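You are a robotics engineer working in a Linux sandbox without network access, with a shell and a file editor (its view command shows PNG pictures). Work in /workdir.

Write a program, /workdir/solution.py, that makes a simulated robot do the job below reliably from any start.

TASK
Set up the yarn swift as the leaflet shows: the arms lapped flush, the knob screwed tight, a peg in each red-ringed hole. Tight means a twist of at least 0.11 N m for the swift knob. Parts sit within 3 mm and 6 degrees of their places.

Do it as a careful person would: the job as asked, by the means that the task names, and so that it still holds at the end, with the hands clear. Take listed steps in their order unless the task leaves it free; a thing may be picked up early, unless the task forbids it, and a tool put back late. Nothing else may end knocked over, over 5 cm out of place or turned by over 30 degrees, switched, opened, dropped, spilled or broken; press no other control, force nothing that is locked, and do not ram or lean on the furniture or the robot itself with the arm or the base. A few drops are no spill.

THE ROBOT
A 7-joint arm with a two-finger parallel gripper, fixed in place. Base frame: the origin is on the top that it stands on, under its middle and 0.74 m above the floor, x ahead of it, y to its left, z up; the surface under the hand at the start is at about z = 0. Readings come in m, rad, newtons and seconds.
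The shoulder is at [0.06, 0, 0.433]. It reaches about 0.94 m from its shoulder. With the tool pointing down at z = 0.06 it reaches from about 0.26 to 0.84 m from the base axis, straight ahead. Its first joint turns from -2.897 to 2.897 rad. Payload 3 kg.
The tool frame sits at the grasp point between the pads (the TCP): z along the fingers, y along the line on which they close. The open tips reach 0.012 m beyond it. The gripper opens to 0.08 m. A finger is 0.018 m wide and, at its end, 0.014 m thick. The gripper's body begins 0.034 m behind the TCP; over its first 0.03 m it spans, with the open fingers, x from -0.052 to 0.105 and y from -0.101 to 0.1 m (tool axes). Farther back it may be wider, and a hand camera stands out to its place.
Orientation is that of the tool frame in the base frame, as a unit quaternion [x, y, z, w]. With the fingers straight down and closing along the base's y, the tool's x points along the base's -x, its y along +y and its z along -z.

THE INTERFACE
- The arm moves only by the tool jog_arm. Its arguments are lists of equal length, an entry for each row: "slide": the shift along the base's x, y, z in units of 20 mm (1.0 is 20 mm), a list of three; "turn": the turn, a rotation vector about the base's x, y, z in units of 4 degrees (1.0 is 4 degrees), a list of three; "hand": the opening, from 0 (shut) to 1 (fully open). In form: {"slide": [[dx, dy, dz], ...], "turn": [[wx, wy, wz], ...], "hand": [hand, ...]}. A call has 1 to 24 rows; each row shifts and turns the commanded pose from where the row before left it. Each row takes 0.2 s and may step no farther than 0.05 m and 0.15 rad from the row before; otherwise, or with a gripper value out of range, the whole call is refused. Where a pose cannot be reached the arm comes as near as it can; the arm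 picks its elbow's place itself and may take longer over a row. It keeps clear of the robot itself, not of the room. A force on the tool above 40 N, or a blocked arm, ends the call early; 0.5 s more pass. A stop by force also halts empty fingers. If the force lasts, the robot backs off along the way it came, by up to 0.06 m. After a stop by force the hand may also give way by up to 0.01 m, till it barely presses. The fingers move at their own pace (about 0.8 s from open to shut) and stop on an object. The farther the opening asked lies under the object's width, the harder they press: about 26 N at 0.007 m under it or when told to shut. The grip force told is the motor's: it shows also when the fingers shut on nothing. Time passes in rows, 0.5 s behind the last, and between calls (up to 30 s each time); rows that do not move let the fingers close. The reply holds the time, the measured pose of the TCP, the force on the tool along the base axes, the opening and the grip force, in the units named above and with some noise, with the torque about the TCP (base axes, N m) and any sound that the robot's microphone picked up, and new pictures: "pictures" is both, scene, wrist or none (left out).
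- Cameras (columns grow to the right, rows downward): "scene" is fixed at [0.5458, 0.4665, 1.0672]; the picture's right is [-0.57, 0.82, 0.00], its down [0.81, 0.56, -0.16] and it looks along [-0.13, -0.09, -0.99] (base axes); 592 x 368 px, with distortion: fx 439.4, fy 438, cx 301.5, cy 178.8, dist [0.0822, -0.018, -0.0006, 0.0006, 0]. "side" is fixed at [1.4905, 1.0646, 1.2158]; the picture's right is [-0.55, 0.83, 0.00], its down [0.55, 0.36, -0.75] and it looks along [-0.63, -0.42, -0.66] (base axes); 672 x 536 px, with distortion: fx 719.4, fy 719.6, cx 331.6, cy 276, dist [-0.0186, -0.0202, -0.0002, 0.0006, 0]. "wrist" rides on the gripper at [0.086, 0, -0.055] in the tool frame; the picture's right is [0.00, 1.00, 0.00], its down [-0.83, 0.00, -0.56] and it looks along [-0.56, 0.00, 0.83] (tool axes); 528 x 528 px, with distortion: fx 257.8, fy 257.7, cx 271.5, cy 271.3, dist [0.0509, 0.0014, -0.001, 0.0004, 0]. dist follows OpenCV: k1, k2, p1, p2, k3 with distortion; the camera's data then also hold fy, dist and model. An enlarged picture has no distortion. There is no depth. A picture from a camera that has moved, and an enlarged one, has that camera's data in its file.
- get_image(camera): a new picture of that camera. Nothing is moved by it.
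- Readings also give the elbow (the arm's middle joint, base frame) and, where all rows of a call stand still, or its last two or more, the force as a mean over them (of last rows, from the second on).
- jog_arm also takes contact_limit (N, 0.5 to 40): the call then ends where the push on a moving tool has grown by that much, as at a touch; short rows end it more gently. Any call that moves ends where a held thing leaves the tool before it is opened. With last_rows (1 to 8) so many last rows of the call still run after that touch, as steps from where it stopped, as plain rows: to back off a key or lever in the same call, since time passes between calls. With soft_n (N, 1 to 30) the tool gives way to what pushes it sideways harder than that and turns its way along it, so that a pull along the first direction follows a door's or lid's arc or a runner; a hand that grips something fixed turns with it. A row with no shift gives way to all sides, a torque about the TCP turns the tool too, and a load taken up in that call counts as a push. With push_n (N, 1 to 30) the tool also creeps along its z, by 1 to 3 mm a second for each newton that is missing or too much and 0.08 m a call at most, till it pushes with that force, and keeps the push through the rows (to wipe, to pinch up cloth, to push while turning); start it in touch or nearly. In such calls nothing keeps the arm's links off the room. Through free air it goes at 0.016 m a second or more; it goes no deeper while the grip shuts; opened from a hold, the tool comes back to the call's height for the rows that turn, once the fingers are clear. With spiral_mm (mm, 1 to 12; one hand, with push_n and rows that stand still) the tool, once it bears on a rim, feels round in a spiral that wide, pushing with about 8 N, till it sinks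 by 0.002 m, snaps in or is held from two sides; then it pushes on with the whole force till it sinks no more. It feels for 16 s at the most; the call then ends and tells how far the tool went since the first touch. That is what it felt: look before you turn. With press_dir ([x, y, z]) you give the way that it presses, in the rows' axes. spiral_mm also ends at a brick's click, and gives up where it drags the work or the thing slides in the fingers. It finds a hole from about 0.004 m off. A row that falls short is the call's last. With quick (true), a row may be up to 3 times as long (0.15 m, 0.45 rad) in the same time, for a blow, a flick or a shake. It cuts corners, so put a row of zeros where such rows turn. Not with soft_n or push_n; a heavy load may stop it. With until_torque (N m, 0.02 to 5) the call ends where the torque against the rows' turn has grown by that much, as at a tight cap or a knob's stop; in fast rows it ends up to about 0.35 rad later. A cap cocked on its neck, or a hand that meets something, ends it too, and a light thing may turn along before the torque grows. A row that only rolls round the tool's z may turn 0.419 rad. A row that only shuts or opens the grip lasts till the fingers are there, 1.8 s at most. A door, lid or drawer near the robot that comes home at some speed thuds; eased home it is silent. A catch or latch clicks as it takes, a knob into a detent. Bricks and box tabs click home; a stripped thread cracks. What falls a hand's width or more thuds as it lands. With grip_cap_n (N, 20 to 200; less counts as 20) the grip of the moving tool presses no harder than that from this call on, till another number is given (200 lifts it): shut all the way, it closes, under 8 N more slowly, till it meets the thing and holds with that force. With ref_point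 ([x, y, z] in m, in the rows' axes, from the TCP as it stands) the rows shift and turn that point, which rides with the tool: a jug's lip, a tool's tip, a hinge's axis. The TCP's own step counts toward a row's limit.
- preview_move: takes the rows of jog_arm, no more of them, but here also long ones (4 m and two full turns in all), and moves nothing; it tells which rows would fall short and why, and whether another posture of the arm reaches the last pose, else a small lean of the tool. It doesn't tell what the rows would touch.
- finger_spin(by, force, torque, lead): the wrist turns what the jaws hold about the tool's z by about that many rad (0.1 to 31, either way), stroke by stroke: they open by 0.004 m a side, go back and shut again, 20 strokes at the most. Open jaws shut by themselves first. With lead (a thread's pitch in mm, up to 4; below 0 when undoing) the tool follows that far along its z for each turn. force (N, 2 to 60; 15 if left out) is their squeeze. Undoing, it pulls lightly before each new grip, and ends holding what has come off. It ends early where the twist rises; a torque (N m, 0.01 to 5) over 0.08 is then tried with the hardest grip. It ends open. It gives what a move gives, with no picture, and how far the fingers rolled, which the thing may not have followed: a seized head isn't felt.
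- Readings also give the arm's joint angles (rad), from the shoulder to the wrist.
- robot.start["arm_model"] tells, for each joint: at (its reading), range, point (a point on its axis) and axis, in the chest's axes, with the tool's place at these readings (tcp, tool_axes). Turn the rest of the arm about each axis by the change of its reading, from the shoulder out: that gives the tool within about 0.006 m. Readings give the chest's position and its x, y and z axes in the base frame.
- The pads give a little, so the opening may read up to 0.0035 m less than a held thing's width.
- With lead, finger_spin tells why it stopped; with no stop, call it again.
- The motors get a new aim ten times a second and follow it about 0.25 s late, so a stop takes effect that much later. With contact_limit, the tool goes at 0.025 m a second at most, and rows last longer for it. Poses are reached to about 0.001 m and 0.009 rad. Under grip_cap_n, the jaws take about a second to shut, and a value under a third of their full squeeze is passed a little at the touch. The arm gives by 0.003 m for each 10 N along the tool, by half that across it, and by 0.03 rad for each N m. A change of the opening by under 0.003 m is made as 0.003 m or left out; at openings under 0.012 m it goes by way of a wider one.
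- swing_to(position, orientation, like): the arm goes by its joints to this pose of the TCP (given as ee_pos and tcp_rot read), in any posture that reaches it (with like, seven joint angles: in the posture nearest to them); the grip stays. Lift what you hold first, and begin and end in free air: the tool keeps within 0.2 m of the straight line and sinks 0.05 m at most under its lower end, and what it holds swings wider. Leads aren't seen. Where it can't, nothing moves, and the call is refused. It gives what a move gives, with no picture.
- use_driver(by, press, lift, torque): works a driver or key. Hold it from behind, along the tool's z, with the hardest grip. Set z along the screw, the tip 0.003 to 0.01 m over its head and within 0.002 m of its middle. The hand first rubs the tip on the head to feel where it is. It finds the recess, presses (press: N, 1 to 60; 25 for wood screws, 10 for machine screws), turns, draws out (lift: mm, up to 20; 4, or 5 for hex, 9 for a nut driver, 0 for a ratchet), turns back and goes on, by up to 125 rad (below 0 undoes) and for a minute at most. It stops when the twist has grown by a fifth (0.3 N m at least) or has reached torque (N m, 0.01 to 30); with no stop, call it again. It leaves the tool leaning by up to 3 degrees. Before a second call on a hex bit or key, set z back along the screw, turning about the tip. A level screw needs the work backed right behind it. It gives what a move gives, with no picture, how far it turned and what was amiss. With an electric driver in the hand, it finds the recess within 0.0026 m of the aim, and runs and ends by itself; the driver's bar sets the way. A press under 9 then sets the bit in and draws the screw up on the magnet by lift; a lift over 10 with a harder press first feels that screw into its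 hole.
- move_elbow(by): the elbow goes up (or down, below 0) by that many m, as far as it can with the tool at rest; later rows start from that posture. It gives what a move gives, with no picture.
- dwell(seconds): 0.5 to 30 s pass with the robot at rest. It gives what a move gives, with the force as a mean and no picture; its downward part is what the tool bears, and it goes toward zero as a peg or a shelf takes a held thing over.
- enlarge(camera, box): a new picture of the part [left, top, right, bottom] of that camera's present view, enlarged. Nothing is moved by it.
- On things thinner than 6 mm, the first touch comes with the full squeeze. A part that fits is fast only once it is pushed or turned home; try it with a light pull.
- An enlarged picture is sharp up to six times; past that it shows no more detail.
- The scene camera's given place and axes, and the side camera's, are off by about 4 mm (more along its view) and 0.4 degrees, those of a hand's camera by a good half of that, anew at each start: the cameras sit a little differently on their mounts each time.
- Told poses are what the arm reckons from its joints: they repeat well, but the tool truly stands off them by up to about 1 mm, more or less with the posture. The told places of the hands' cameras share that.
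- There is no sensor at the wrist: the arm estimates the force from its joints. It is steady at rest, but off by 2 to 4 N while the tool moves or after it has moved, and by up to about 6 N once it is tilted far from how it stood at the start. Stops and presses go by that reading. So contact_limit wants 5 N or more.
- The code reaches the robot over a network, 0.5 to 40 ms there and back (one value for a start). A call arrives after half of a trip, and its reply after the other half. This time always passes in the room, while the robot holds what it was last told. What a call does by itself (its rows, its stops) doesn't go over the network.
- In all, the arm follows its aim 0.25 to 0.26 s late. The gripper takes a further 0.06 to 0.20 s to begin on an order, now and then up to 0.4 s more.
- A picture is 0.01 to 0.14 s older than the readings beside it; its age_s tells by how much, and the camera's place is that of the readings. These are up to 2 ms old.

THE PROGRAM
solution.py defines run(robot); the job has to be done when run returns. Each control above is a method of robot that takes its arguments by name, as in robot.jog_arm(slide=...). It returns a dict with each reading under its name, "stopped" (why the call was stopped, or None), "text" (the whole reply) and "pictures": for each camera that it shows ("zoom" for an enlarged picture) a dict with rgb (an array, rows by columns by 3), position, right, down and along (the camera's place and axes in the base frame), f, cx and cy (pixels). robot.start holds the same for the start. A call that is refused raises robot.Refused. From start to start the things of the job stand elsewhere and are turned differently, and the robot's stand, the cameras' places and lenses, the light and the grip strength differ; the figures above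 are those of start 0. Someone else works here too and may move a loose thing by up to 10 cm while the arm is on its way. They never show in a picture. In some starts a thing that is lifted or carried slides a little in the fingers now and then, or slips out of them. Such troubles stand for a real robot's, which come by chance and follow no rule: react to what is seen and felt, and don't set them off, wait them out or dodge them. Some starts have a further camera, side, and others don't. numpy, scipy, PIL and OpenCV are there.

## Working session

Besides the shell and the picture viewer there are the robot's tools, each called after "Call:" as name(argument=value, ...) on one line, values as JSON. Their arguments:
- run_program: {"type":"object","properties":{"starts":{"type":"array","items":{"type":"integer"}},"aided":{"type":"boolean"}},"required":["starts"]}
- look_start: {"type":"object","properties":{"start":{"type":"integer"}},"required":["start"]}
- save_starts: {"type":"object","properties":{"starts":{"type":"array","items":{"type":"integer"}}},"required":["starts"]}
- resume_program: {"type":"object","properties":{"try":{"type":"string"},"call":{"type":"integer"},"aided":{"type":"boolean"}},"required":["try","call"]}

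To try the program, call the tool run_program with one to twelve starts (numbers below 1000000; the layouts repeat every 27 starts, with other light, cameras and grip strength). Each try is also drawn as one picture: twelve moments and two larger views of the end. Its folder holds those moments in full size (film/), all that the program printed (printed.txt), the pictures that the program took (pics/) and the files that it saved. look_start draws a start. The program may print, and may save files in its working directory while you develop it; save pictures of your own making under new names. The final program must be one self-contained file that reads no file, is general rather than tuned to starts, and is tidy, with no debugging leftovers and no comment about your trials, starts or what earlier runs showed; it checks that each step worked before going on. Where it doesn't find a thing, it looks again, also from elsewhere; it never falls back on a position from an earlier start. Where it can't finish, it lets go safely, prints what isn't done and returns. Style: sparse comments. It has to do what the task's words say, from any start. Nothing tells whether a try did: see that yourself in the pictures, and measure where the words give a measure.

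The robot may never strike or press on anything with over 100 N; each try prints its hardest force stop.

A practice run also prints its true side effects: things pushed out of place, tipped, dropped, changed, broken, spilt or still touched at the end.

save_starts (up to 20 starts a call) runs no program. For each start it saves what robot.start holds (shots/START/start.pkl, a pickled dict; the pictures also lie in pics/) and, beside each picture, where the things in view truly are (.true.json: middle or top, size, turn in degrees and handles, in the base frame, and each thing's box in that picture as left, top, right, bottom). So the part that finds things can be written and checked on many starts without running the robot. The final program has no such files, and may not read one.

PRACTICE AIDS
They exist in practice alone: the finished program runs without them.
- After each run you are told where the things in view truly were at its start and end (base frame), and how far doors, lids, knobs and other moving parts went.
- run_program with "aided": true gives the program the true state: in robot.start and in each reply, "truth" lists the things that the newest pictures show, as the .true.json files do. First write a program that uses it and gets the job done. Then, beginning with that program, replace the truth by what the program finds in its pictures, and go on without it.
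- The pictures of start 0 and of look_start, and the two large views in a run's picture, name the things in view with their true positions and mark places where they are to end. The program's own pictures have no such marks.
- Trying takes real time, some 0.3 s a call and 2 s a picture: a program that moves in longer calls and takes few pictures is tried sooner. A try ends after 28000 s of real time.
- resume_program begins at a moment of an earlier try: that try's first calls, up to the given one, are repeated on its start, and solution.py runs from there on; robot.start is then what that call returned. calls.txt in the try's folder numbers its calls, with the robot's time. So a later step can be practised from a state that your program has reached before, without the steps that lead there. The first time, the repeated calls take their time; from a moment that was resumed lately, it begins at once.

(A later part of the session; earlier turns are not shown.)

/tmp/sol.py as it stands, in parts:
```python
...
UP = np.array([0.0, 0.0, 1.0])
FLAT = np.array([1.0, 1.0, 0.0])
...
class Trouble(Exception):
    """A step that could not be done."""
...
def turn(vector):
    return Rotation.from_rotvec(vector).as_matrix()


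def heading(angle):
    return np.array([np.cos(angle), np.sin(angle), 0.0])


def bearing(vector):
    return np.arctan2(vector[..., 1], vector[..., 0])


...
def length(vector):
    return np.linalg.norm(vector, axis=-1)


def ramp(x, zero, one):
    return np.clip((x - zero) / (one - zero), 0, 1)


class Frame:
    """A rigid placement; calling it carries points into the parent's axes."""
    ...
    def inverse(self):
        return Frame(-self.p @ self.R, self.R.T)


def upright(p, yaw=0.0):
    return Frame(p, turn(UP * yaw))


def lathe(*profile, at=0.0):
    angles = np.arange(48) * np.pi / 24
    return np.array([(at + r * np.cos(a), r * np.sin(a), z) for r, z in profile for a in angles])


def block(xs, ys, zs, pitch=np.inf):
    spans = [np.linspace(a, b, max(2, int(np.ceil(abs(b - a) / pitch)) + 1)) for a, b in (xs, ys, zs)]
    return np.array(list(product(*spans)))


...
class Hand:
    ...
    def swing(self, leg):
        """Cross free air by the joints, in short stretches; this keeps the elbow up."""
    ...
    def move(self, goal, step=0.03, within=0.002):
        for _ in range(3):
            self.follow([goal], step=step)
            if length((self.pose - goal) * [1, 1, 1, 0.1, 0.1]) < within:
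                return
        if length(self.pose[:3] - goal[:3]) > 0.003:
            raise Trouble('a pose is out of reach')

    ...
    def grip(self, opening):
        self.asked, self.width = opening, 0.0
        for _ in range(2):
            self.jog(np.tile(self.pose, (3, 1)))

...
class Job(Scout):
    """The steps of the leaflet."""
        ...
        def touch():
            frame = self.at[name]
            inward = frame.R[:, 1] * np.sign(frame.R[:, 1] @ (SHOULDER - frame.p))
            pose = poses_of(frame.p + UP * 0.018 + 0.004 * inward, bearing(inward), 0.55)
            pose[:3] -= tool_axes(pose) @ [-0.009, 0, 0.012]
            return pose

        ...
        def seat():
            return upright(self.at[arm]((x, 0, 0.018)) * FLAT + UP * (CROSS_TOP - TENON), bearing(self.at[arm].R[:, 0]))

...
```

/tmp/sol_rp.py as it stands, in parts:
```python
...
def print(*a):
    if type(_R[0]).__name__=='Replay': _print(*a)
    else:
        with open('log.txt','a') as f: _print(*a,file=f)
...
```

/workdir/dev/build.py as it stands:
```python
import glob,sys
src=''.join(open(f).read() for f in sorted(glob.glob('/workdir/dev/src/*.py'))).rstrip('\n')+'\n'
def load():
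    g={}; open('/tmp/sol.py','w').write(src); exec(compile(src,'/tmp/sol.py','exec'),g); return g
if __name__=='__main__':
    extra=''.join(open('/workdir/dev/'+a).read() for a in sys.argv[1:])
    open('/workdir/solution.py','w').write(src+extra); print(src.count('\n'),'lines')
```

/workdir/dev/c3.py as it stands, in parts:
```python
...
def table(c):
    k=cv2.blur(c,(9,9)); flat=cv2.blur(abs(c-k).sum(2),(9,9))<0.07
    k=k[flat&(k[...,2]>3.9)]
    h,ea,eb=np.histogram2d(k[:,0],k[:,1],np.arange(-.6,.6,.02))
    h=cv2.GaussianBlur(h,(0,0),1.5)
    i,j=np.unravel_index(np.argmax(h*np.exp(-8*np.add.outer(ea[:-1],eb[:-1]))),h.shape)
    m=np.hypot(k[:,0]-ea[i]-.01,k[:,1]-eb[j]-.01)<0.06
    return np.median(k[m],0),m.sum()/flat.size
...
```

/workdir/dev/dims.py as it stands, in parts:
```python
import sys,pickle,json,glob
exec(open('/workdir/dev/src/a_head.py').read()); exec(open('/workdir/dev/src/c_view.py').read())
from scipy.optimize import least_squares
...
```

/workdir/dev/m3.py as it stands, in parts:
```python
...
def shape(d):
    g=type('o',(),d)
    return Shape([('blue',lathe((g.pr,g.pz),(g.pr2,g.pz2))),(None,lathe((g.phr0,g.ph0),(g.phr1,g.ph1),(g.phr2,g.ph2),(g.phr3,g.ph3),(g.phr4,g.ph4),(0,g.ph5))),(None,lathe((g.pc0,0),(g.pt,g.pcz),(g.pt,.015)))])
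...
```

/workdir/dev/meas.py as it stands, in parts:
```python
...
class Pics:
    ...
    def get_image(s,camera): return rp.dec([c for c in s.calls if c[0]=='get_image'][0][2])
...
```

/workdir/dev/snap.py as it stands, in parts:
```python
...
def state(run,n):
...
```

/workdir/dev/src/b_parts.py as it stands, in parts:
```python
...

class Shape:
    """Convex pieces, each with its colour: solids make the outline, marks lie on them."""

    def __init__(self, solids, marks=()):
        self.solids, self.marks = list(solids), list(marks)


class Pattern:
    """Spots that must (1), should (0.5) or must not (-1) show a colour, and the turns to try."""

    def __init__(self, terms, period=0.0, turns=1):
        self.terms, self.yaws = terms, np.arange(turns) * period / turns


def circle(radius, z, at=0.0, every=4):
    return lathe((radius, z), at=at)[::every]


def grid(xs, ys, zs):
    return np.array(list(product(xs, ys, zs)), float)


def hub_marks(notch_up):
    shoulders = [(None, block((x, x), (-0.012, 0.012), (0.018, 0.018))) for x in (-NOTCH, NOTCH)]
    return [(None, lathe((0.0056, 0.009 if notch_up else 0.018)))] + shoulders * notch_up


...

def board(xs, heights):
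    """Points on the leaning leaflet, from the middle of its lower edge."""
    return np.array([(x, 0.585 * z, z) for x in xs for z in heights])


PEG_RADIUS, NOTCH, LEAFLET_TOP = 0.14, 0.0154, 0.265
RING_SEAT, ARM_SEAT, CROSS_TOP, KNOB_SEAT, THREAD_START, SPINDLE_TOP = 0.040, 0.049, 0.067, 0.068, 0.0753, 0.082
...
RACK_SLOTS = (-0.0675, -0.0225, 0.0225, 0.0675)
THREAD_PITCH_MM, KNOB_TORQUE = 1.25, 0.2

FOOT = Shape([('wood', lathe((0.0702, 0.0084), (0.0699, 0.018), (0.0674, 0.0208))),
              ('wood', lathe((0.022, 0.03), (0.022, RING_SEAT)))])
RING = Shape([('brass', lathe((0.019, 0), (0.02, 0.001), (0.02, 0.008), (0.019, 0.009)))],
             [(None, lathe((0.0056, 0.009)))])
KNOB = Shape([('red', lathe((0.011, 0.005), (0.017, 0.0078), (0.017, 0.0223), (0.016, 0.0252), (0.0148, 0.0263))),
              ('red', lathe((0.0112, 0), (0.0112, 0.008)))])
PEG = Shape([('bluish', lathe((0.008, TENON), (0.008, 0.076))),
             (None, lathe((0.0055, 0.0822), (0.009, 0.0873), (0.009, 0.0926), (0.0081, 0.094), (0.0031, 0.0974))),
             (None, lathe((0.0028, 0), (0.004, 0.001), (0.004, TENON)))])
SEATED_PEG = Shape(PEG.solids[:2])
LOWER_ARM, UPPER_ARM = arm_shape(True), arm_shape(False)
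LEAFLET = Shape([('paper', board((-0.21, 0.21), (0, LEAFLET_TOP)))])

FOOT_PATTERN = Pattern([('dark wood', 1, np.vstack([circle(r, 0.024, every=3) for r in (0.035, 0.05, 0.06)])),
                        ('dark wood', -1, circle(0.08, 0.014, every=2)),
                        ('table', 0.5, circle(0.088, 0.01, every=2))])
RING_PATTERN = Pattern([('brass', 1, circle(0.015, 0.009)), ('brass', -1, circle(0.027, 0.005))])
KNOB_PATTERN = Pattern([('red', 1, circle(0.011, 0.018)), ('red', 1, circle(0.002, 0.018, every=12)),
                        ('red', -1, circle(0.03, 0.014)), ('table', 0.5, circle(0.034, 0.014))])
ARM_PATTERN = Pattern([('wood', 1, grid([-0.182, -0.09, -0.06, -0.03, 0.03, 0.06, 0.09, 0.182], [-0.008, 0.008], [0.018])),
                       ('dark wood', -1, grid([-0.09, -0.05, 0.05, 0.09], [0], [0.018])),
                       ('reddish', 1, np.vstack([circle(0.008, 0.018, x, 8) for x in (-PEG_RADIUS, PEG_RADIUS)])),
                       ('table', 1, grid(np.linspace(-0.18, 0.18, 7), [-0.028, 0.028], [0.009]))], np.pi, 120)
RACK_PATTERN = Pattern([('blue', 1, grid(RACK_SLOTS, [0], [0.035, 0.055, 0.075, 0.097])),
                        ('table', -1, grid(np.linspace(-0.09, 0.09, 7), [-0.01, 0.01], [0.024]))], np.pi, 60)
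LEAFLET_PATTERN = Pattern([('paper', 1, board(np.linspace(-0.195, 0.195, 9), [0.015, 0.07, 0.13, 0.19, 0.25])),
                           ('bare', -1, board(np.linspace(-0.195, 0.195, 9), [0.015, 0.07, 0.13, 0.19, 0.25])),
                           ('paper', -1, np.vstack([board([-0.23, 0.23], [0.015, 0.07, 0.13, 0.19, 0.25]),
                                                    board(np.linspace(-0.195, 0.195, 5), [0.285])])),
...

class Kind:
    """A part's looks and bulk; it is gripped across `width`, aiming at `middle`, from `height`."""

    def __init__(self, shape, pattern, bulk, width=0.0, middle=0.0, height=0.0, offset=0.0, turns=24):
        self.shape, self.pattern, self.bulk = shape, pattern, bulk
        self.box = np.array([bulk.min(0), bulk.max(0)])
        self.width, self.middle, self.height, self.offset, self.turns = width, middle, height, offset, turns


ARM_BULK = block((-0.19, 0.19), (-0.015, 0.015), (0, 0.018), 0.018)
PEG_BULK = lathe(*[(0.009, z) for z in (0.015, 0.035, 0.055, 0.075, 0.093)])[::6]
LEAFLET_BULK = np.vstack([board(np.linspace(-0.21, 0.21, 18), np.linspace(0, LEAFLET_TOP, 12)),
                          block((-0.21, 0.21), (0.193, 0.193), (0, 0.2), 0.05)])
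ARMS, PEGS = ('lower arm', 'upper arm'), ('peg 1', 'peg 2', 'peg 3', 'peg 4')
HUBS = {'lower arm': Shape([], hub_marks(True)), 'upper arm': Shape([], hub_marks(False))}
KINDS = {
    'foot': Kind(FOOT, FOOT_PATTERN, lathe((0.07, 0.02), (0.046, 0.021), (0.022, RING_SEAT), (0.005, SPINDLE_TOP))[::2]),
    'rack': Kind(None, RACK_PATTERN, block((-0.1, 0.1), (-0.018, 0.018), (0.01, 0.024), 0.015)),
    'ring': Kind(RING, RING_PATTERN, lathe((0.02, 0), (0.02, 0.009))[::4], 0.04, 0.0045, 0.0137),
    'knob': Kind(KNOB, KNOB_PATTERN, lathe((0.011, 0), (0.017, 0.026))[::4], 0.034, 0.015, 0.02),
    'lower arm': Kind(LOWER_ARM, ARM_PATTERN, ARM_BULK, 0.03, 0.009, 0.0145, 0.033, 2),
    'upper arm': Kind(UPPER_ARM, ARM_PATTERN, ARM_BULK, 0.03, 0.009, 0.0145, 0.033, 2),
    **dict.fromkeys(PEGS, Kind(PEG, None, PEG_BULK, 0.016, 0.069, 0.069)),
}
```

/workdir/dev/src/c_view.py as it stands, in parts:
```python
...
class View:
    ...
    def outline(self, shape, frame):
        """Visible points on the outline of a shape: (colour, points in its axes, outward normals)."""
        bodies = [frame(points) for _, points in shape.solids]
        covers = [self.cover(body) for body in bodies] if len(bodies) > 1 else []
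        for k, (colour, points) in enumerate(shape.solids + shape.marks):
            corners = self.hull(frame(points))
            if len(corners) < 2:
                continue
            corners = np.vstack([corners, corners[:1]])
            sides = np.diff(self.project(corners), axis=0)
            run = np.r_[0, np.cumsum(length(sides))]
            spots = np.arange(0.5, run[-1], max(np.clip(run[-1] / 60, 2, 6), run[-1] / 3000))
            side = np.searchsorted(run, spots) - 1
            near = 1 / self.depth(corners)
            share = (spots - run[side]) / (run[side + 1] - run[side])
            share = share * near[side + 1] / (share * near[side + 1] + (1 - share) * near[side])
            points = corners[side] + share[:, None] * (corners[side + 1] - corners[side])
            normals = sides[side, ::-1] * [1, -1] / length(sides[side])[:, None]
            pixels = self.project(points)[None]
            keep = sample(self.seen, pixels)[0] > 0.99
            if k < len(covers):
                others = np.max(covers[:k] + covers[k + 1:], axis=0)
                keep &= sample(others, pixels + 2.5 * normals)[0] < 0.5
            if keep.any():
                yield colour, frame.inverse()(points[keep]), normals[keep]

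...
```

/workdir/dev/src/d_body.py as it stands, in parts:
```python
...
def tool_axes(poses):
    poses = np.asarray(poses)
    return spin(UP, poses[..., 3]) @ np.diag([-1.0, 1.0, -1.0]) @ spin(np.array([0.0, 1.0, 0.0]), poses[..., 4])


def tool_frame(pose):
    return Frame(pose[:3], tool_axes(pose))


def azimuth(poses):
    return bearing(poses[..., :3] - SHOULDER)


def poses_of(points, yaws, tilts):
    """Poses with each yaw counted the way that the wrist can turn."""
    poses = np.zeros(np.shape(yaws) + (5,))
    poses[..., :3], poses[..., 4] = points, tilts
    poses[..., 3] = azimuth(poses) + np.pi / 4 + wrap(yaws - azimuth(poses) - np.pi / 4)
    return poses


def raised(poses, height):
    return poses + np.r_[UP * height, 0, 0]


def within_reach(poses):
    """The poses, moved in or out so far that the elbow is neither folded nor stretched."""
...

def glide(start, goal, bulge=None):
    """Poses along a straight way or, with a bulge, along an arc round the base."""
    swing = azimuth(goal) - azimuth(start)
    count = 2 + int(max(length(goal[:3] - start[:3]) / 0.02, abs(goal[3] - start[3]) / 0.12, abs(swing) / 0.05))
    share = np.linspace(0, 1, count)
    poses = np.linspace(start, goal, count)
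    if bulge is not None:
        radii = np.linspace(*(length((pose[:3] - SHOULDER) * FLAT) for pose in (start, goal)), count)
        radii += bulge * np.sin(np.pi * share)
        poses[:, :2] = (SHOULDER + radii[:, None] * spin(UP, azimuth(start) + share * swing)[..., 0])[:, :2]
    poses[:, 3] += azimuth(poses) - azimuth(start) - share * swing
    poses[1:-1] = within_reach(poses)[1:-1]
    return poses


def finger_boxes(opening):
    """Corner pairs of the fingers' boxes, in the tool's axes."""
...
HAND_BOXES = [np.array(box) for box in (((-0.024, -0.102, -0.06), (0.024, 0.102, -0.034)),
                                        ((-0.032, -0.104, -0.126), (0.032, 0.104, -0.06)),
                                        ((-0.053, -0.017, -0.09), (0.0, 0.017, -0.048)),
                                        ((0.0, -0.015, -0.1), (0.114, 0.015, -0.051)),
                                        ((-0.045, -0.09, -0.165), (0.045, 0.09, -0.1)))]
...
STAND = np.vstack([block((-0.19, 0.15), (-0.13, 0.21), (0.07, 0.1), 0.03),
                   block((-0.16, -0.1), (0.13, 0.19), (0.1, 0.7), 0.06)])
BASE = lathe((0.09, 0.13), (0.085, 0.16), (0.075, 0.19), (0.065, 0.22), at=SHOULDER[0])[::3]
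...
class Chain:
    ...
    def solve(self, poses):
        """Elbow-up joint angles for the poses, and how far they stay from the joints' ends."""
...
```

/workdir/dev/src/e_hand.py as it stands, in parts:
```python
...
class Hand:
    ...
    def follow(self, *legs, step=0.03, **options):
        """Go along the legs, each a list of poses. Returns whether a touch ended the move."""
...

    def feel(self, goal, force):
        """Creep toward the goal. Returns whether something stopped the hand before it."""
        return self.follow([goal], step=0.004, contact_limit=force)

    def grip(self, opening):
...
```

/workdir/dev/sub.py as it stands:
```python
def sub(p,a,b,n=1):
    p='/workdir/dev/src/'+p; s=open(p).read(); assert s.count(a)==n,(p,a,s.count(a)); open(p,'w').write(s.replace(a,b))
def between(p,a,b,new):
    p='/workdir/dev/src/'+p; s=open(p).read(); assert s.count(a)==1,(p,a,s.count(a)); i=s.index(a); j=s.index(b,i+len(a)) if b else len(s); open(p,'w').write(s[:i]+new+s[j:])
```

View /workdir/view/r.png

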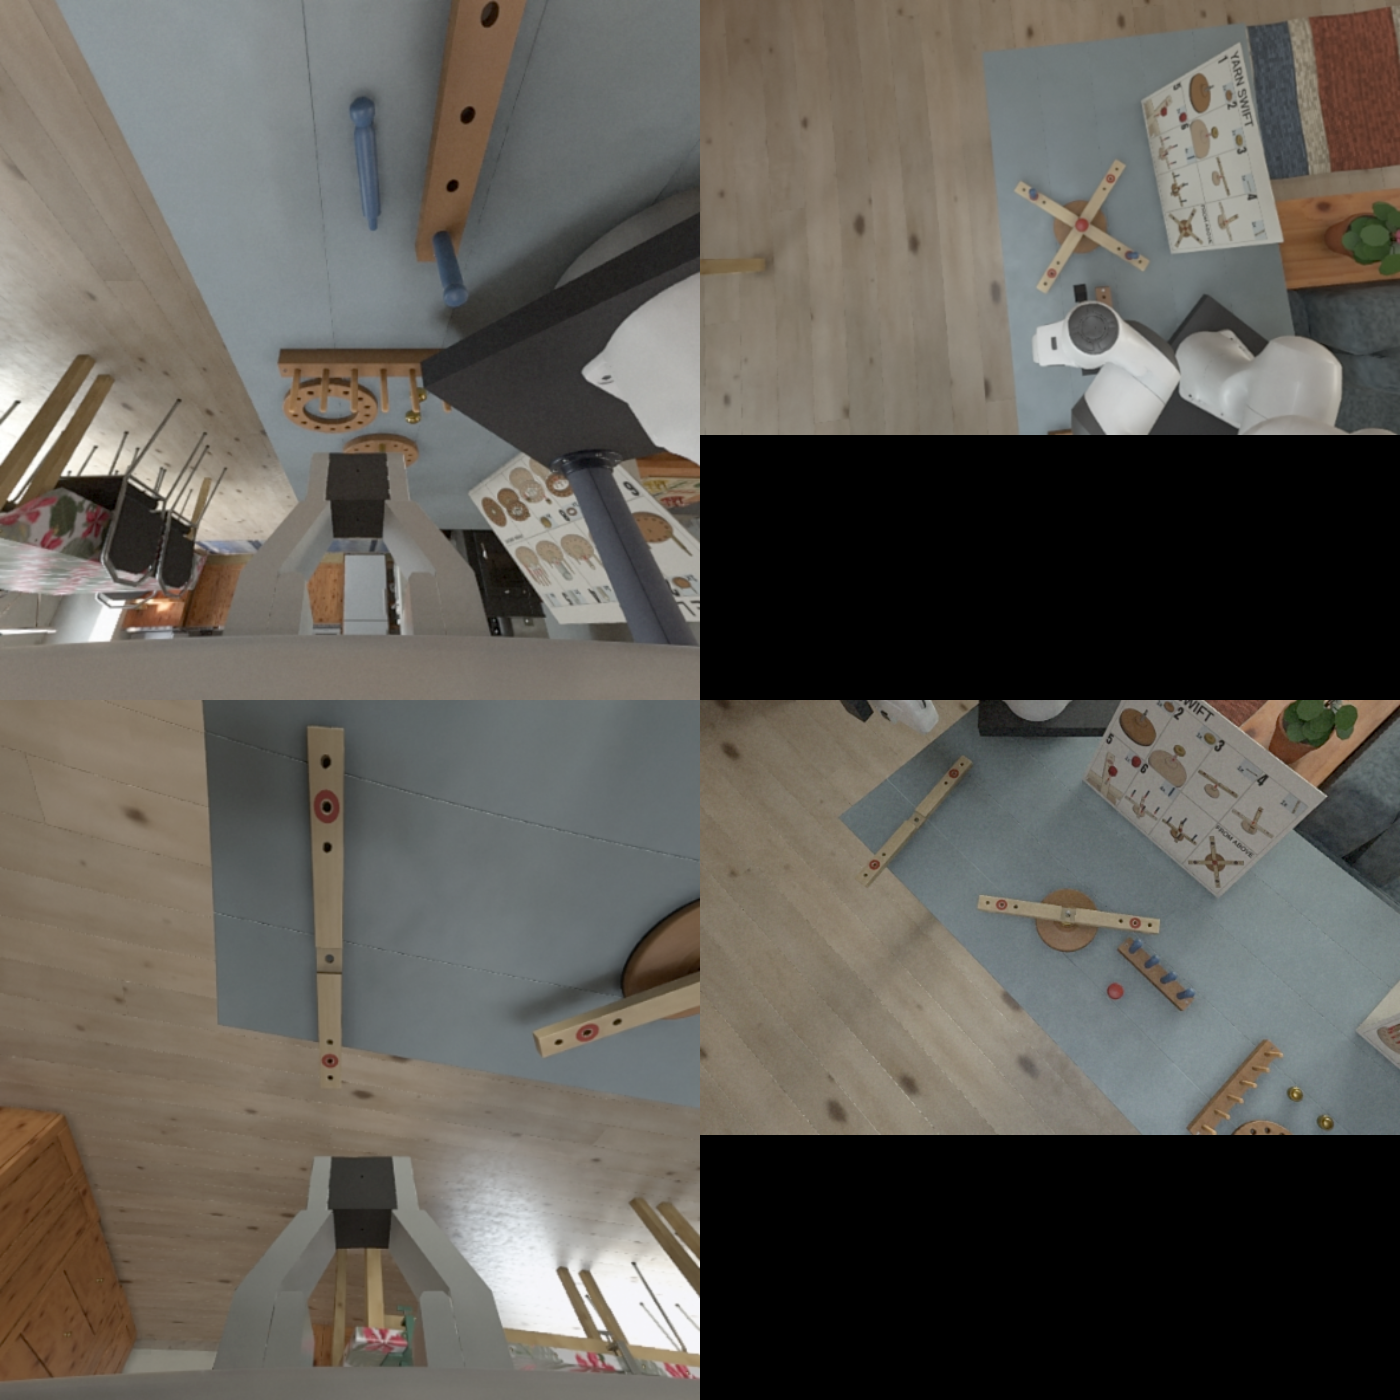

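```bash
cd /workdir/dev; cat > x_flip.py <<'E'

def run(robot):
    j=Job(robot); h=j.hand
    def tr(tag):
        robot.dwell(seconds=.5); r=robot.get_image(camera='side')
        print(tag,np.round(h.pose,3),h.state['opening'],h.state['finger_force'],[(t['centre'],t['yaw'],t['tilt']) for t in r['truth'] if t['name']=='swift arm'][:1])
    f=upright((.558,.277,0),np.radians(110)); j.at['lower arm']=f
    for opening in (0.0,0.0285):
        pose=poses_of(f((.17,0,.0145)),np.radians(110+180),0.)
        h.asked=.05; h.swing(glide(h.pose,raised(pose,.1))); h.move(pose,step=.01); h.grip(opening); tr('grip')
        for z in (.05,.15,.25,.36,.42):
            th=np.arcsin(min(z/.36,1)); p=raised(pose,z); p[:3]+=heading(pose[3])*.36*(1-np.cos(th))*(z<.3); h.move(p,step=.015); tr(z)
        for t in (.7,0,-.7,0,.7):
            p[4]=t; h.move(p); tr(t)
        for z in (.36,.3,.2,.1,.03,.0):
            th=np.arcsin(min(z/.36,1)); p=raised(pose,z); p[4]=.7*z/.36; h.move(p,step=.01); tr(z)
        h.grip(.05); tr('open'); h.move(raised(pose,.1))
        r=robot.get_image(camera='side'); t=[t for t in r['truth'] if t['name']=='swift arm'][0]
        if length((np.array(t['centre'])-f.p)[:2])>.01: break
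E
python3 build.py x_flip.py
```

```text
1317 lines
```

Call:
run_program(starts=[0], aided=true)

```text
start 0: the program ran to its end; ended at 71 s after 62 calls; force stops 0; side effects: swift arm0 on the floor; picture: runs/020_start0/film.png
truly, at the start (base frame, m): swift foot middle [0.271, 0.42, 0.041], turned -177.0 degrees; thrust ring middle [0.298, 0.211, 0.005], turned 130.0 degrees; swift arm middle [0.558, 0.277, 0.009], turned 110.0 degrees; swift arm middle [0.714, 0.339, 0.009], turned -76.0 degrees; yarn peg middle [0.207, 0.3, 0.057], turned -180.0 degrees; yarn peg middle [0.162, 0.3, 0.057], turned -180.0 degrees; yarn peg middle [0.117, 0.3, 0.057], turned -180.0 degrees; yarn peg middle [0.072, 0.3, 0.057], turned -180.0 degrees; swift knob middle [0.075, 0.481, 0.014], turned 54.0 degrees; lantern cane middle [-0.12, 0.417, 0.047], turned -180.0 degrees; lantern cane middle [-0.12, 0.379, 0.047], turned -180.0 degrees; lantern cane middle [-0.12, 0.455, 0.047], turned -180.0 degrees; lantern cane middle [-0.12, 0.341, 0.047], turned -180.0 degrees; lantern cane middle [-0.12, 0.303, 0.047], turned -180.0 degrees; lantern cane middle [-0.12, 0.265, 0.047], turned -180.0 degrees
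truly, at the end (base frame, m): swift foot middle [0.271, 0.42, 0.041], turned -177.0 degrees; thrust ring middle [0.298, 0.211, 0.005], turned 130.0 degrees; swift arm middle [0.302, 0.981, -0.731], turned 110.0 degrees; swift arm middle [0.714, 0.339, 0.009], turned -76.0 degrees; yarn peg middle [0.207, 0.3, 0.057], turned -180.0 degrees; yarn peg middle [0.162, 0.3, 0.057], turned -180.0 degrees; swift knob middle [0.075, 0.481, 0.014], turned 54.0 degrees
grip [ 0.5    0.437  0.015 -1.22  -0.004] 0.03 26.0 [([0.558, 0.276, 0.009], 110.0, 0)]
0.05 [ 0.501  0.434  0.065 -1.223 -0.002] 0.03 26.3 [([0.559, 0.275, 0.035], 110.0, 8)]
0.15 [ 0.51   0.405  0.164 -1.223 -0.002] 0.03 26.2 [([0.563, 0.26, 0.087], 110.0, 25)]
0.25 [ 0.535  0.342  0.264 -1.223  0.003] 0.03 26.4 [([0.585, 0.205, 0.172], 110.0, 30)]
0.36 [ 0.499  0.437  0.374 -1.223  0.   ] 0.03 26.2 [([0.549, 0.301, 0.28], 110.0, 31)]
0.42 [ 0.5    0.436  0.434 -1.223  0.   ] 0.03 25.4 [([0.55, 0.301, 0.339], 110.0, 31)]
0.7 [ 0.501  0.436  0.435 -1.218  0.697] 0.03 25.7 [([0.517, 0.394, 0.268], 111.0, 73)]
0 [ 0.5    0.437  0.435 -1.225  0.006] 0.03 26.4 [([0.547, 0.309, 0.329], 110.0, 36)]
-0.7 [ 0.5    0.437  0.435 -1.224 -0.702] 0.0298 26.4 [([0.554, 0.287, 0.367], 110.0, 21)]
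0 [ 0.5    0.437  0.435 -1.22  -0.003] 0.03 26.1 [([0.525, 0.368, 0.276], 110.0, 63)]
0.7 [ 0.5    0.436  0.434 -1.217  0.702] 0.03 26.0 [([0.484, 0.479, 0.266], -69.0, 103)]
0.36 [ 0.499  0.438  0.374 -1.224  0.699] 0.03 26.0 [([0.484, 0.48, 0.205], -69.0, 103)]
0.3 [ 0.5    0.436  0.315 -1.219  0.591] 0.03 26.5 [([0.478, 0.501, 0.167], -71.0, 112)]
0.2 [ 0.5    0.437  0.214 -1.226  0.376] 0.03 26.2 [([0.47, 0.522, 0.078], -70.0, 121)]
0.1 [ 0.5    0.436  0.114 -1.218  0.204] 0.03 25.6 [([0.459, 0.552, 0.004], -70.0, 135)]
0.03 [ 0.499  0.436  0.044 -1.223  0.047] 0.03 26.4 [([0.445, 0.587, -0.003], -70.0, 160)]
0.0 [ 0.5    0.436  0.015 -1.223  0.007] 0.03 25.5 [([0.442, 0.593, 0.004], -70.0, 173)]
open [ 0.5    0.436  0.015 -1.223  0.008] 0.0498 0.0 [([0.442, 0.593, -0.001], -69.0, 167)]
```

```bash
cd /workdir/dev; cp -r src src_v1; cat > p.py <<'E'
from sub import *
# ---- parts
between('b_parts.py','class Shape:','class Pattern:','''class Shape:
    """Convex pieces, each with its colour: solids make the outline, marks lie on top or under it."""

    def __init__(self, solids, marks=(), under=()):
        self.solids, self.marks, self.under = list(solids), list(marks), list(under)


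''')
between('b_parts.py','def hub_marks','def board','''def arm_marks(notch_up, hub_only):
    marks = [(None, lathe((0.0056, 0.009 if notch_up else 0.018)))]
    if notch_up:
        marks += [(None, block((x, x), (-0.012, 0.012), (0.018, 0.018))) for x in (-NOTCH, NOTCH)]
    if not hub_only:
        marks += [('red', lathe((0.0119, 0.0186), at=x)) for x in (-PEG_RADIUS, PEG_RADIUS)]
        marks += [(None, lathe((0.0043, 0.018), at=x)) for x in (-0.17, -0.11, 0.11, 0.17)]
    return marks


def arm_shape(notch_up, hub_only=False):
    width, face = (-0.0149, 0.0149), 0.009 if notch_up else 0.018
    solids = [('wood', block((-0.19, -NOTCH), width, (0, 0.018), 0.02)),
              ('wood', block((NOTCH, 0.19), width, (0, 0.018), 0.02)),
              ('wood', block((-NOTCH, NOTCH), width, (face - 0.009, face)))]
    return Shape([] if hub_only else solids, arm_marks(notch_up, hub_only),
                 [(colour, OVERTURNED(points)) for colour, points in arm_marks(not notch_up, hub_only)])


''')
sub('b_parts.py','THREAD_PITCH_MM, KNOB_TORQUE = 1.25, 0.2\n','THREAD_PITCH_MM, KNOB_TORQUE = 1.25, 0.2\nOVERTURNED = Frame((0, 0, 0.018), turn([np.pi, 0, 0]))\n')
sub('b_parts.py',"""              ('red', lathe((0.0112, 0), (0.0112, 0.008)))])""","""              ('red', lathe((0.0112, 0), (0.0112, 0.008)))],
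             under=[(None, lathe((0.0045, 0)))])""")
sub('b_parts.py','LOWER_ARM, UPPER_ARM = arm_shape(True), arm_shape(False)\n','')
between('b_parts.py','RING_PATTERN =','ARM_PATTERN =','''RING_PATTERN = Pattern([('brass', 1, circle(0.015, 0.009)), ('brass', -1, circle(0.027, 0.005))])
KNOB_PATTERN = Pattern([('red', 1, circle(0.011, 0.018)), ('red', 1, circle(0.002, 0.018, every=12)),
                        ('red', -1, circle(0.03, 0.014)), ('table', 0.5, circle(0.034, 0.014))])
STRAY_KNOB_PATTERN = Pattern([('red', 1, circle(0.009, 0.018)), ('red', -1, circle(0.03, 0.014))])
STRAY_PEG_PATTERN = Pattern([('blue', 1, grid(np.linspace(-0.036, 0.036, 7), [0], [0.009])),
                             ('blue', -1, grid([-0.03, 0, 0.03], [-0.018, 0.018], [0.009])),
                             ('blue', -0.3, grid([-0.058, 0.058], [0], [0.009]))], np.pi, 48)
STRAY_ARM_PATTERN = Pattern([('wood', 1, grid(np.linspace(-0.182, 0.182, 12), [0], [0.018])),
                             ('dark wood', -1, grid([-0.09, -0.05, 0.05, 0.09], [0], [0.018])),
                             ('wood', -1, grid(np.linspace(-0.18, 0.18, 7), [-0.03, 0.03], [0.012])),
                             ('wood', -0.2, grid([-0.205, 0.205], [0], [0.012]))], np.pi, 120)
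''')
between('b_parts.py','class Kind:',None,'''class Kind:
    """A part's looks and bulk, and the pitches at which it can lie on the table.

    It is gripped across `width`, at the height `middle`; an arm `offset` from its hub.
    """

    def __init__(self, shape, patterns, bulk, width=0.0, middle=0.0, pitches=(0,), offset=0.0):
        self.shape, self.patterns, self.bulk, self.pitches = shape, patterns, bulk, np.array(pitches)
        self.width, self.middle, self.offset, self.opening = width, UP * middle, offset, width + 0.019
        self.box = np.array([bulk.min(0), bulk.max(0)])
        self.centre, self.radius = self.box.mean(0), np.ptp(self.box, axis=0).max() / 2

    def lay(self, point, axes):
        """The frame in which the part, turned so, rests on a point with its centre above it."""
        lowest = ((self.bulk - self.centre) @ axes[2]).min()
        return Frame(point - axes @ self.centre - UP * lowest, axes)


ARM_BULK = block((-0.19, 0.19), (-0.015, 0.015), (0, 0.018), 0.018)
PEG_BULK = lathe((0.004, 0), *[(0.0088, z) for z in (0.015, 0.035, 0.055, 0.075, 0.093)], (0.003, 0.097))[::6]
LEAFLET_BULK = np.vstack([board(np.linspace(-0.21, 0.21, 18), np.linspace(0, LEAFLET_TOP, 12)),
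                          block((-0.21, 0.21), (0.193, 0.193), (0, 0.2), 0.05)])
ARMS, PEGS = ('lower arm', 'upper arm'), ('peg 1', 'peg 2', 'peg 3', 'peg 4')
HUBS = {name: arm_shape(name == ARMS[0], hub_only=True) for name in ARMS}
KINDS = {
    'foot': Kind(FOOT, [FOOT_PATTERN], lathe((0.07, 0.02), (0.046, 0.021), (0.022, RING_SEAT), (0.005, 0.06),
                                             (0.005, SPINDLE_TOP))[::2]),
    'rack': Kind(None, [RACK_PATTERN], block((-0.1, 0.1), (-0.018, 0.018), (0.01, 0.024), 0.015)),
    'ring': Kind(RING, [RING_PATTERN], lathe((0.02, 0), (0.02, 0.009))[::4], 0.04, 0.0045),
    'knob': Kind(KNOB, [KNOB_PATTERN, STRAY_KNOB_PATTERN], lathe((0.011, 0), (0.017, 0.008), (0.017, 0.0265))[::4],
                 0.034, 0.015, (0, np.pi / 2, -np.pi / 2, np.pi)),
    **{name: Kind(arm_shape(name == ARMS[0]), [ARM_PATTERN, STRAY_ARM_PATTERN], ARM_BULK, 0.03, 0.009, (0, np.pi), 0.033)
       for name in ARMS},
    **dict.fromkeys(PEGS, Kind(PEG, [STRAY_PEG_PATTERN], PEG_BULK, 0.016, 0.064, (np.pi / 2, -np.pi / 2))),
}
''')
sub('c_view.py',"        for k, (colour, points) in enumerate(shape.solids + shape.marks):","""        marks = shape.marks if frame.R[:, 2] @ (self.camera.p - frame.p) > 0 else shape.under
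        for k, (colour, points) in enumerate(shape.solids + marks):""")
sub('d_body.py','def glide(','''def shaft(poses, straight=0.03):
    """The way up from each pose: straight at first, then as the arm's reach allows."""
    heights = np.arange(7) * 0.015
    way = [raised(poses, height) for height in heights]
    return np.array([pose + share * (within_reach(pose) - pose)
                     for pose, share in zip(way, ramp(heights, straight, heights[-1]))])


def glide(''')
sub('e_hand.py','''    def feel(self, goal, force):
        """Creep toward the goal. Returns whether something stopped the hand before it."""
        return self.follow([goal], step=0.004, contact_limit=force)
''','''    def feel(self, way, force):
        """Creep along the way. Returns whether something stopped the hand before its end."""
        return self.follow(way, step=0.004, contact_limit=force)

    def rise(self):
        self.follow(shaft(self.pose)[1:], step=0.015)
''')
E
python3 p.py
cat > src/f_bench.py <<'E'


# ---------------------------------------------------------------- planning

BLOCKED = 1000.0
TILTS = (0.0, 0.1, -0.1, 0.2, -0.2, 0.3, -0.3, 0.4, -0.4, 0.5, -0.5, 0.6, 0.7, 0.85)
AROUND = np.arange(36) * np.pi / 18


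def crowding(gap):
    return 10 * np.exp(-np.maximum(gap, -0.01) / 0.007) + BLOCKED * (gap < 0.001)


def outside(points, box):
    return length(points - np.clip(points, *box))


def fan(point, yaws, tilts):
    return poses_of(point, *(angles.ravel() for angles in np.meshgrid(yaws, tilts)))


def grasps(kind, frame, tilts=TILTS):
    """The poses that take a part between the pads, with the fingertips clear of what it rests on."""
    axis = frame.R[:, 0 if kind.offset else 2]
    poses = fan(frame(kind.middle), AROUND if abs(axis[2]) > 0.9 else bearing(axis) + np.array([0, np.pi]), tilts)
    poses[:, :3] += kind.offset * np.outer(np.cos(poses[:, 3] - bearing(axis)), axis)
    cos, sin = np.cos(poses[:, 4]), abs(np.sin(poses[:, 4]))
    lowest = frame(kind.bulk)[:, 2].min() + 0.012 * cos + 0.009 * sin + 0.0016
    poses[:, :3] -= tool_axes(poses)[..., 2] * np.maximum(0.0053, (lowest - poses[:, 2]) / cos)[:, None]
    return poses


def presses(kind, frame):
    """The poses that set the shut fingertips on top of a part."""
    centre, body = frame(kind.centre), frame(kind.bulk)
    top = body[length((body - centre) * FLAT) < 0.025, 2].max()
    poses = fan(centre * FLAT + UP * top, AROUND[::2], TILTS)
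    axes = tool_axes(poses)
    poses[:, :3] += 0.009 * np.sign(poses[:, 4:]) * axes[..., 0] - 0.012 * axes[..., 2]
    return poses


def upright_tilt(held):
    """The tool's tilt at which the held part is upright."""
    return np.arctan2(held.R[0, 2], -held.R[2, 2])


def gripped(kind, pose, frame):
    """How a part lies in the fingers after a grasp; the pads square it up."""
    held = tool_frame(pose).inverse() @ frame
    axes = tool_axes([0, 0, 0, 0, upright_tilt(held)]).T
    return Frame(held(kind.middle) * [1, 0, 1] - axes @ kind.middle, axes)


def placings(kind, held, seat):
    """The poses that set the held part upright on its seat."""
    yaws = bearing(seat.R[:, 0]) + AROUND[::18 if kind.offset else 2]
    return poses_of(seat.p - tool_axes(poses_of(seat.p, yaws, upright_tilt(held))) @ held.p, yaws, upright_tilt(held))


def somersault(frame):
    """The way that takes an arm by its end, swings it under the hand and lays it back turned over."""
    arc = np.linspace(0, np.pi / 2, 10)
    along = np.r_[[-0.17] * 4, 0.17 - 0.43 * (1 - np.sin(arc[1:]))]
    height = np.r_[0.0165, 0.2, 0.41, 0.41, 0.36 * np.cos(arc[1:]) + 0.009 * np.sin(arc[1:]) + 0.007]
    tilts = np.r_[[0.85] * 3, -1.0 * ramp(arc, np.pi / 2, np.pi / 4)]
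    points = frame.p * FLAT + np.outer(along, frame.R[:, 0] * FLAT) + np.outer(height, UP)
    way = poses_of(points, np.full(len(points), bearing(-frame.R[:, 0])), tilts)
    way[:, 3] = way[0, 3]
    return way


class Bench:
    """Where things are on the table, and how much room they leave the robot."""

    def __init__(self, chain):
        self.chain, self.at, self.fixtures = chain, {}, [(STAND, 0.005), (BASE, 0.0)]

    def supposing(self, places):
        bench = copy(self)
        bench.at = {**self.at, **places}
        return bench

    def obstacles(self, skip=()):
        """Point clouds, each with the margin that it needs."""
        return self.fixtures + [(frame(KINDS[name].bulk), 0.0) for name, frame in self.at.items() if name not in skip]

    def gap(self, points):
        return np.min([cKDTree(cloud).query(points)[0] - margin for cloud, margin in self.obstacles()], axis=0)

    def clearances(self, name, frames, skip=()):
        """How near a part would come to the other things in each of these frames."""
        obstacles = self.obstacles([name, *skip])
        points = np.vstack([cloud for cloud, _ in obstacles])
        margins = np.concatenate([np.full(len(cloud), margin) for cloud, margin in obstacles])
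        return np.array([(outside(frame.inverse()(points), KINDS[name].box) - margins).min() for frame in frames])

    def cost(self, poses, opening, touch=(), load=()):
        """For each pose, how near it comes to obstacles, the table and the joints' ends.

        load lists what rides with the tool, as (frame, box); it and the fingers may touch the
        parts named in touch.
        """
        joints, spare = self.chain.solve(poses)
        total = 4 * np.exp(-np.maximum(spare, 0) / 0.06) + BLOCKED * (spare < 0.02)
        axes, limbs = tool_axes(poses), self.chain.limbs(joints)[:5]
        palm = [(Frame(), box) for box in HAND_BOXES]
        whole = palm + [(Frame(), box) for box in finger_boxes(opening)] + list(load)
        corners = np.vstack([frame(block(*box.T)) for frame, box in whole])
        total += BLOCKED * (poses[:, 2] + (axes[:, 2] @ corners.T).min(1) < -0.005)
        total += crowding(poses[:, 2] + (axes[:, 2] @ corners[:8 * len(palm)].T).min(1))
        for name, (cloud, margin) in zip([None] * len(self.fixtures) + list(self.at), self.obstacles()):
            gap = np.ones(len(poses))
            near = np.flatnonzero((cKDTree(cloud).query(poses[:, :3])[0] < 0.26) & (total < BLOCKED))
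            local = (cloud - poses[near, None, :3]) @ axes[near]
            for frame, box in palm if name in touch else whole:
                gap[near] = np.minimum(gap[near], outside(frame.inverse()(local), box).min(1))
            tall = cloud[cloud[:, 2] > 0.095]
            for start, end, radius in limbs if len(tall) and cloud is not BASE else ():
                span, offset = (end - start)[:, None], tall - start[:, None]
                share = np.clip((offset * span).sum(2) / (span ** 2).sum(2), 0, 1)
                gap = np.minimum(gap, length(offset - share[..., None] * span).min(1) - radius)
            total += crowding(gap - margin)
        return total

    def approach_costs(self, poses, opening, touch=(), load=(), straight=0.03):
        """The cost of coming down to each pose from above."""
        costs = self.cost(poses, opening, touch, load) + 12 * abs(poses[:, 4])
        for stage in shaft(poses, straight)[1:]:
            free = costs < BLOCKED
            if free.any():
                above = self.cost(stage[free], opening, touch, load)
                costs[free] += np.where(above < BLOCKED, above / 3, above) + 30 * length((stage - poses)[free, :2])
        return costs

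    def grasp_costs(self, name, tilts=TILTS):
        kind, frame = KINDS[name], self.at[name]
        on_edge = name in ARMS and abs(frame.R[2, 2]) < 0.7
        return self.approach_costs(grasps(kind, frame, tilts), kind.opening, [name]) + BLOCKED * on_edge

    def press_costs(self, name):
        return self.approach_costs(presses(KINDS[name], self.at[name]), 0.03, [name])

    def placing_costs(self, name, held, seat):
        kind = KINDS[name]
        poses = placings(kind, held, seat)
        if abs(poses[0, 4]) > 1:
            return np.full(len(poses), BLOCKED)
        return self.approach_costs(poses, kind.opening, [name, 'foot', 'ring', *ARMS], [(held, kind.box)], 0.045)

    def route(self, start, goal, opening, load, sagged):
        """The legs of the way to the goal: up, across and down, no higher than needed."""
        swing, best = abs(azimuth(goal) - azimuth(start)), (np.inf, None)
        bulges = [None] * bool(swing < 1.5) + [0.0, 0.1, -0.1] * bool(swing > 0.3)
        lowest, climb = max(start[2], goal[2]), 100 if load else 30
        for height in np.unique(np.maximum((0.0, 0.11, 0.14, 0.17, 0.21, 0.26, 0.32, 0.4), lowest)):
            first, second = (within_reach(raised(pose, height - pose[2])) for pose in (start, goal))
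            up, down = glide(start, first), glide(second, goal)
            for extra, bulge in enumerate(bulges):
                total = climb * (height - lowest) + extra
                if total < best[0]:
                    across = glide(first, second, bulge)
                    costs = self.cost(across, opening, load=load + sagged)
                    if costs.max() < BLOCKED:
                        total += costs.sum() + self.cost(np.vstack([up, down]), opening, load=load).sum()
                        best = min(best, (total, (up, across, down)), key=lambda route: route[0])
        if best[1] is None:
            raise Trouble('there is no free way for the arm')
        return best[1]
E
```

```text
(no output)
```

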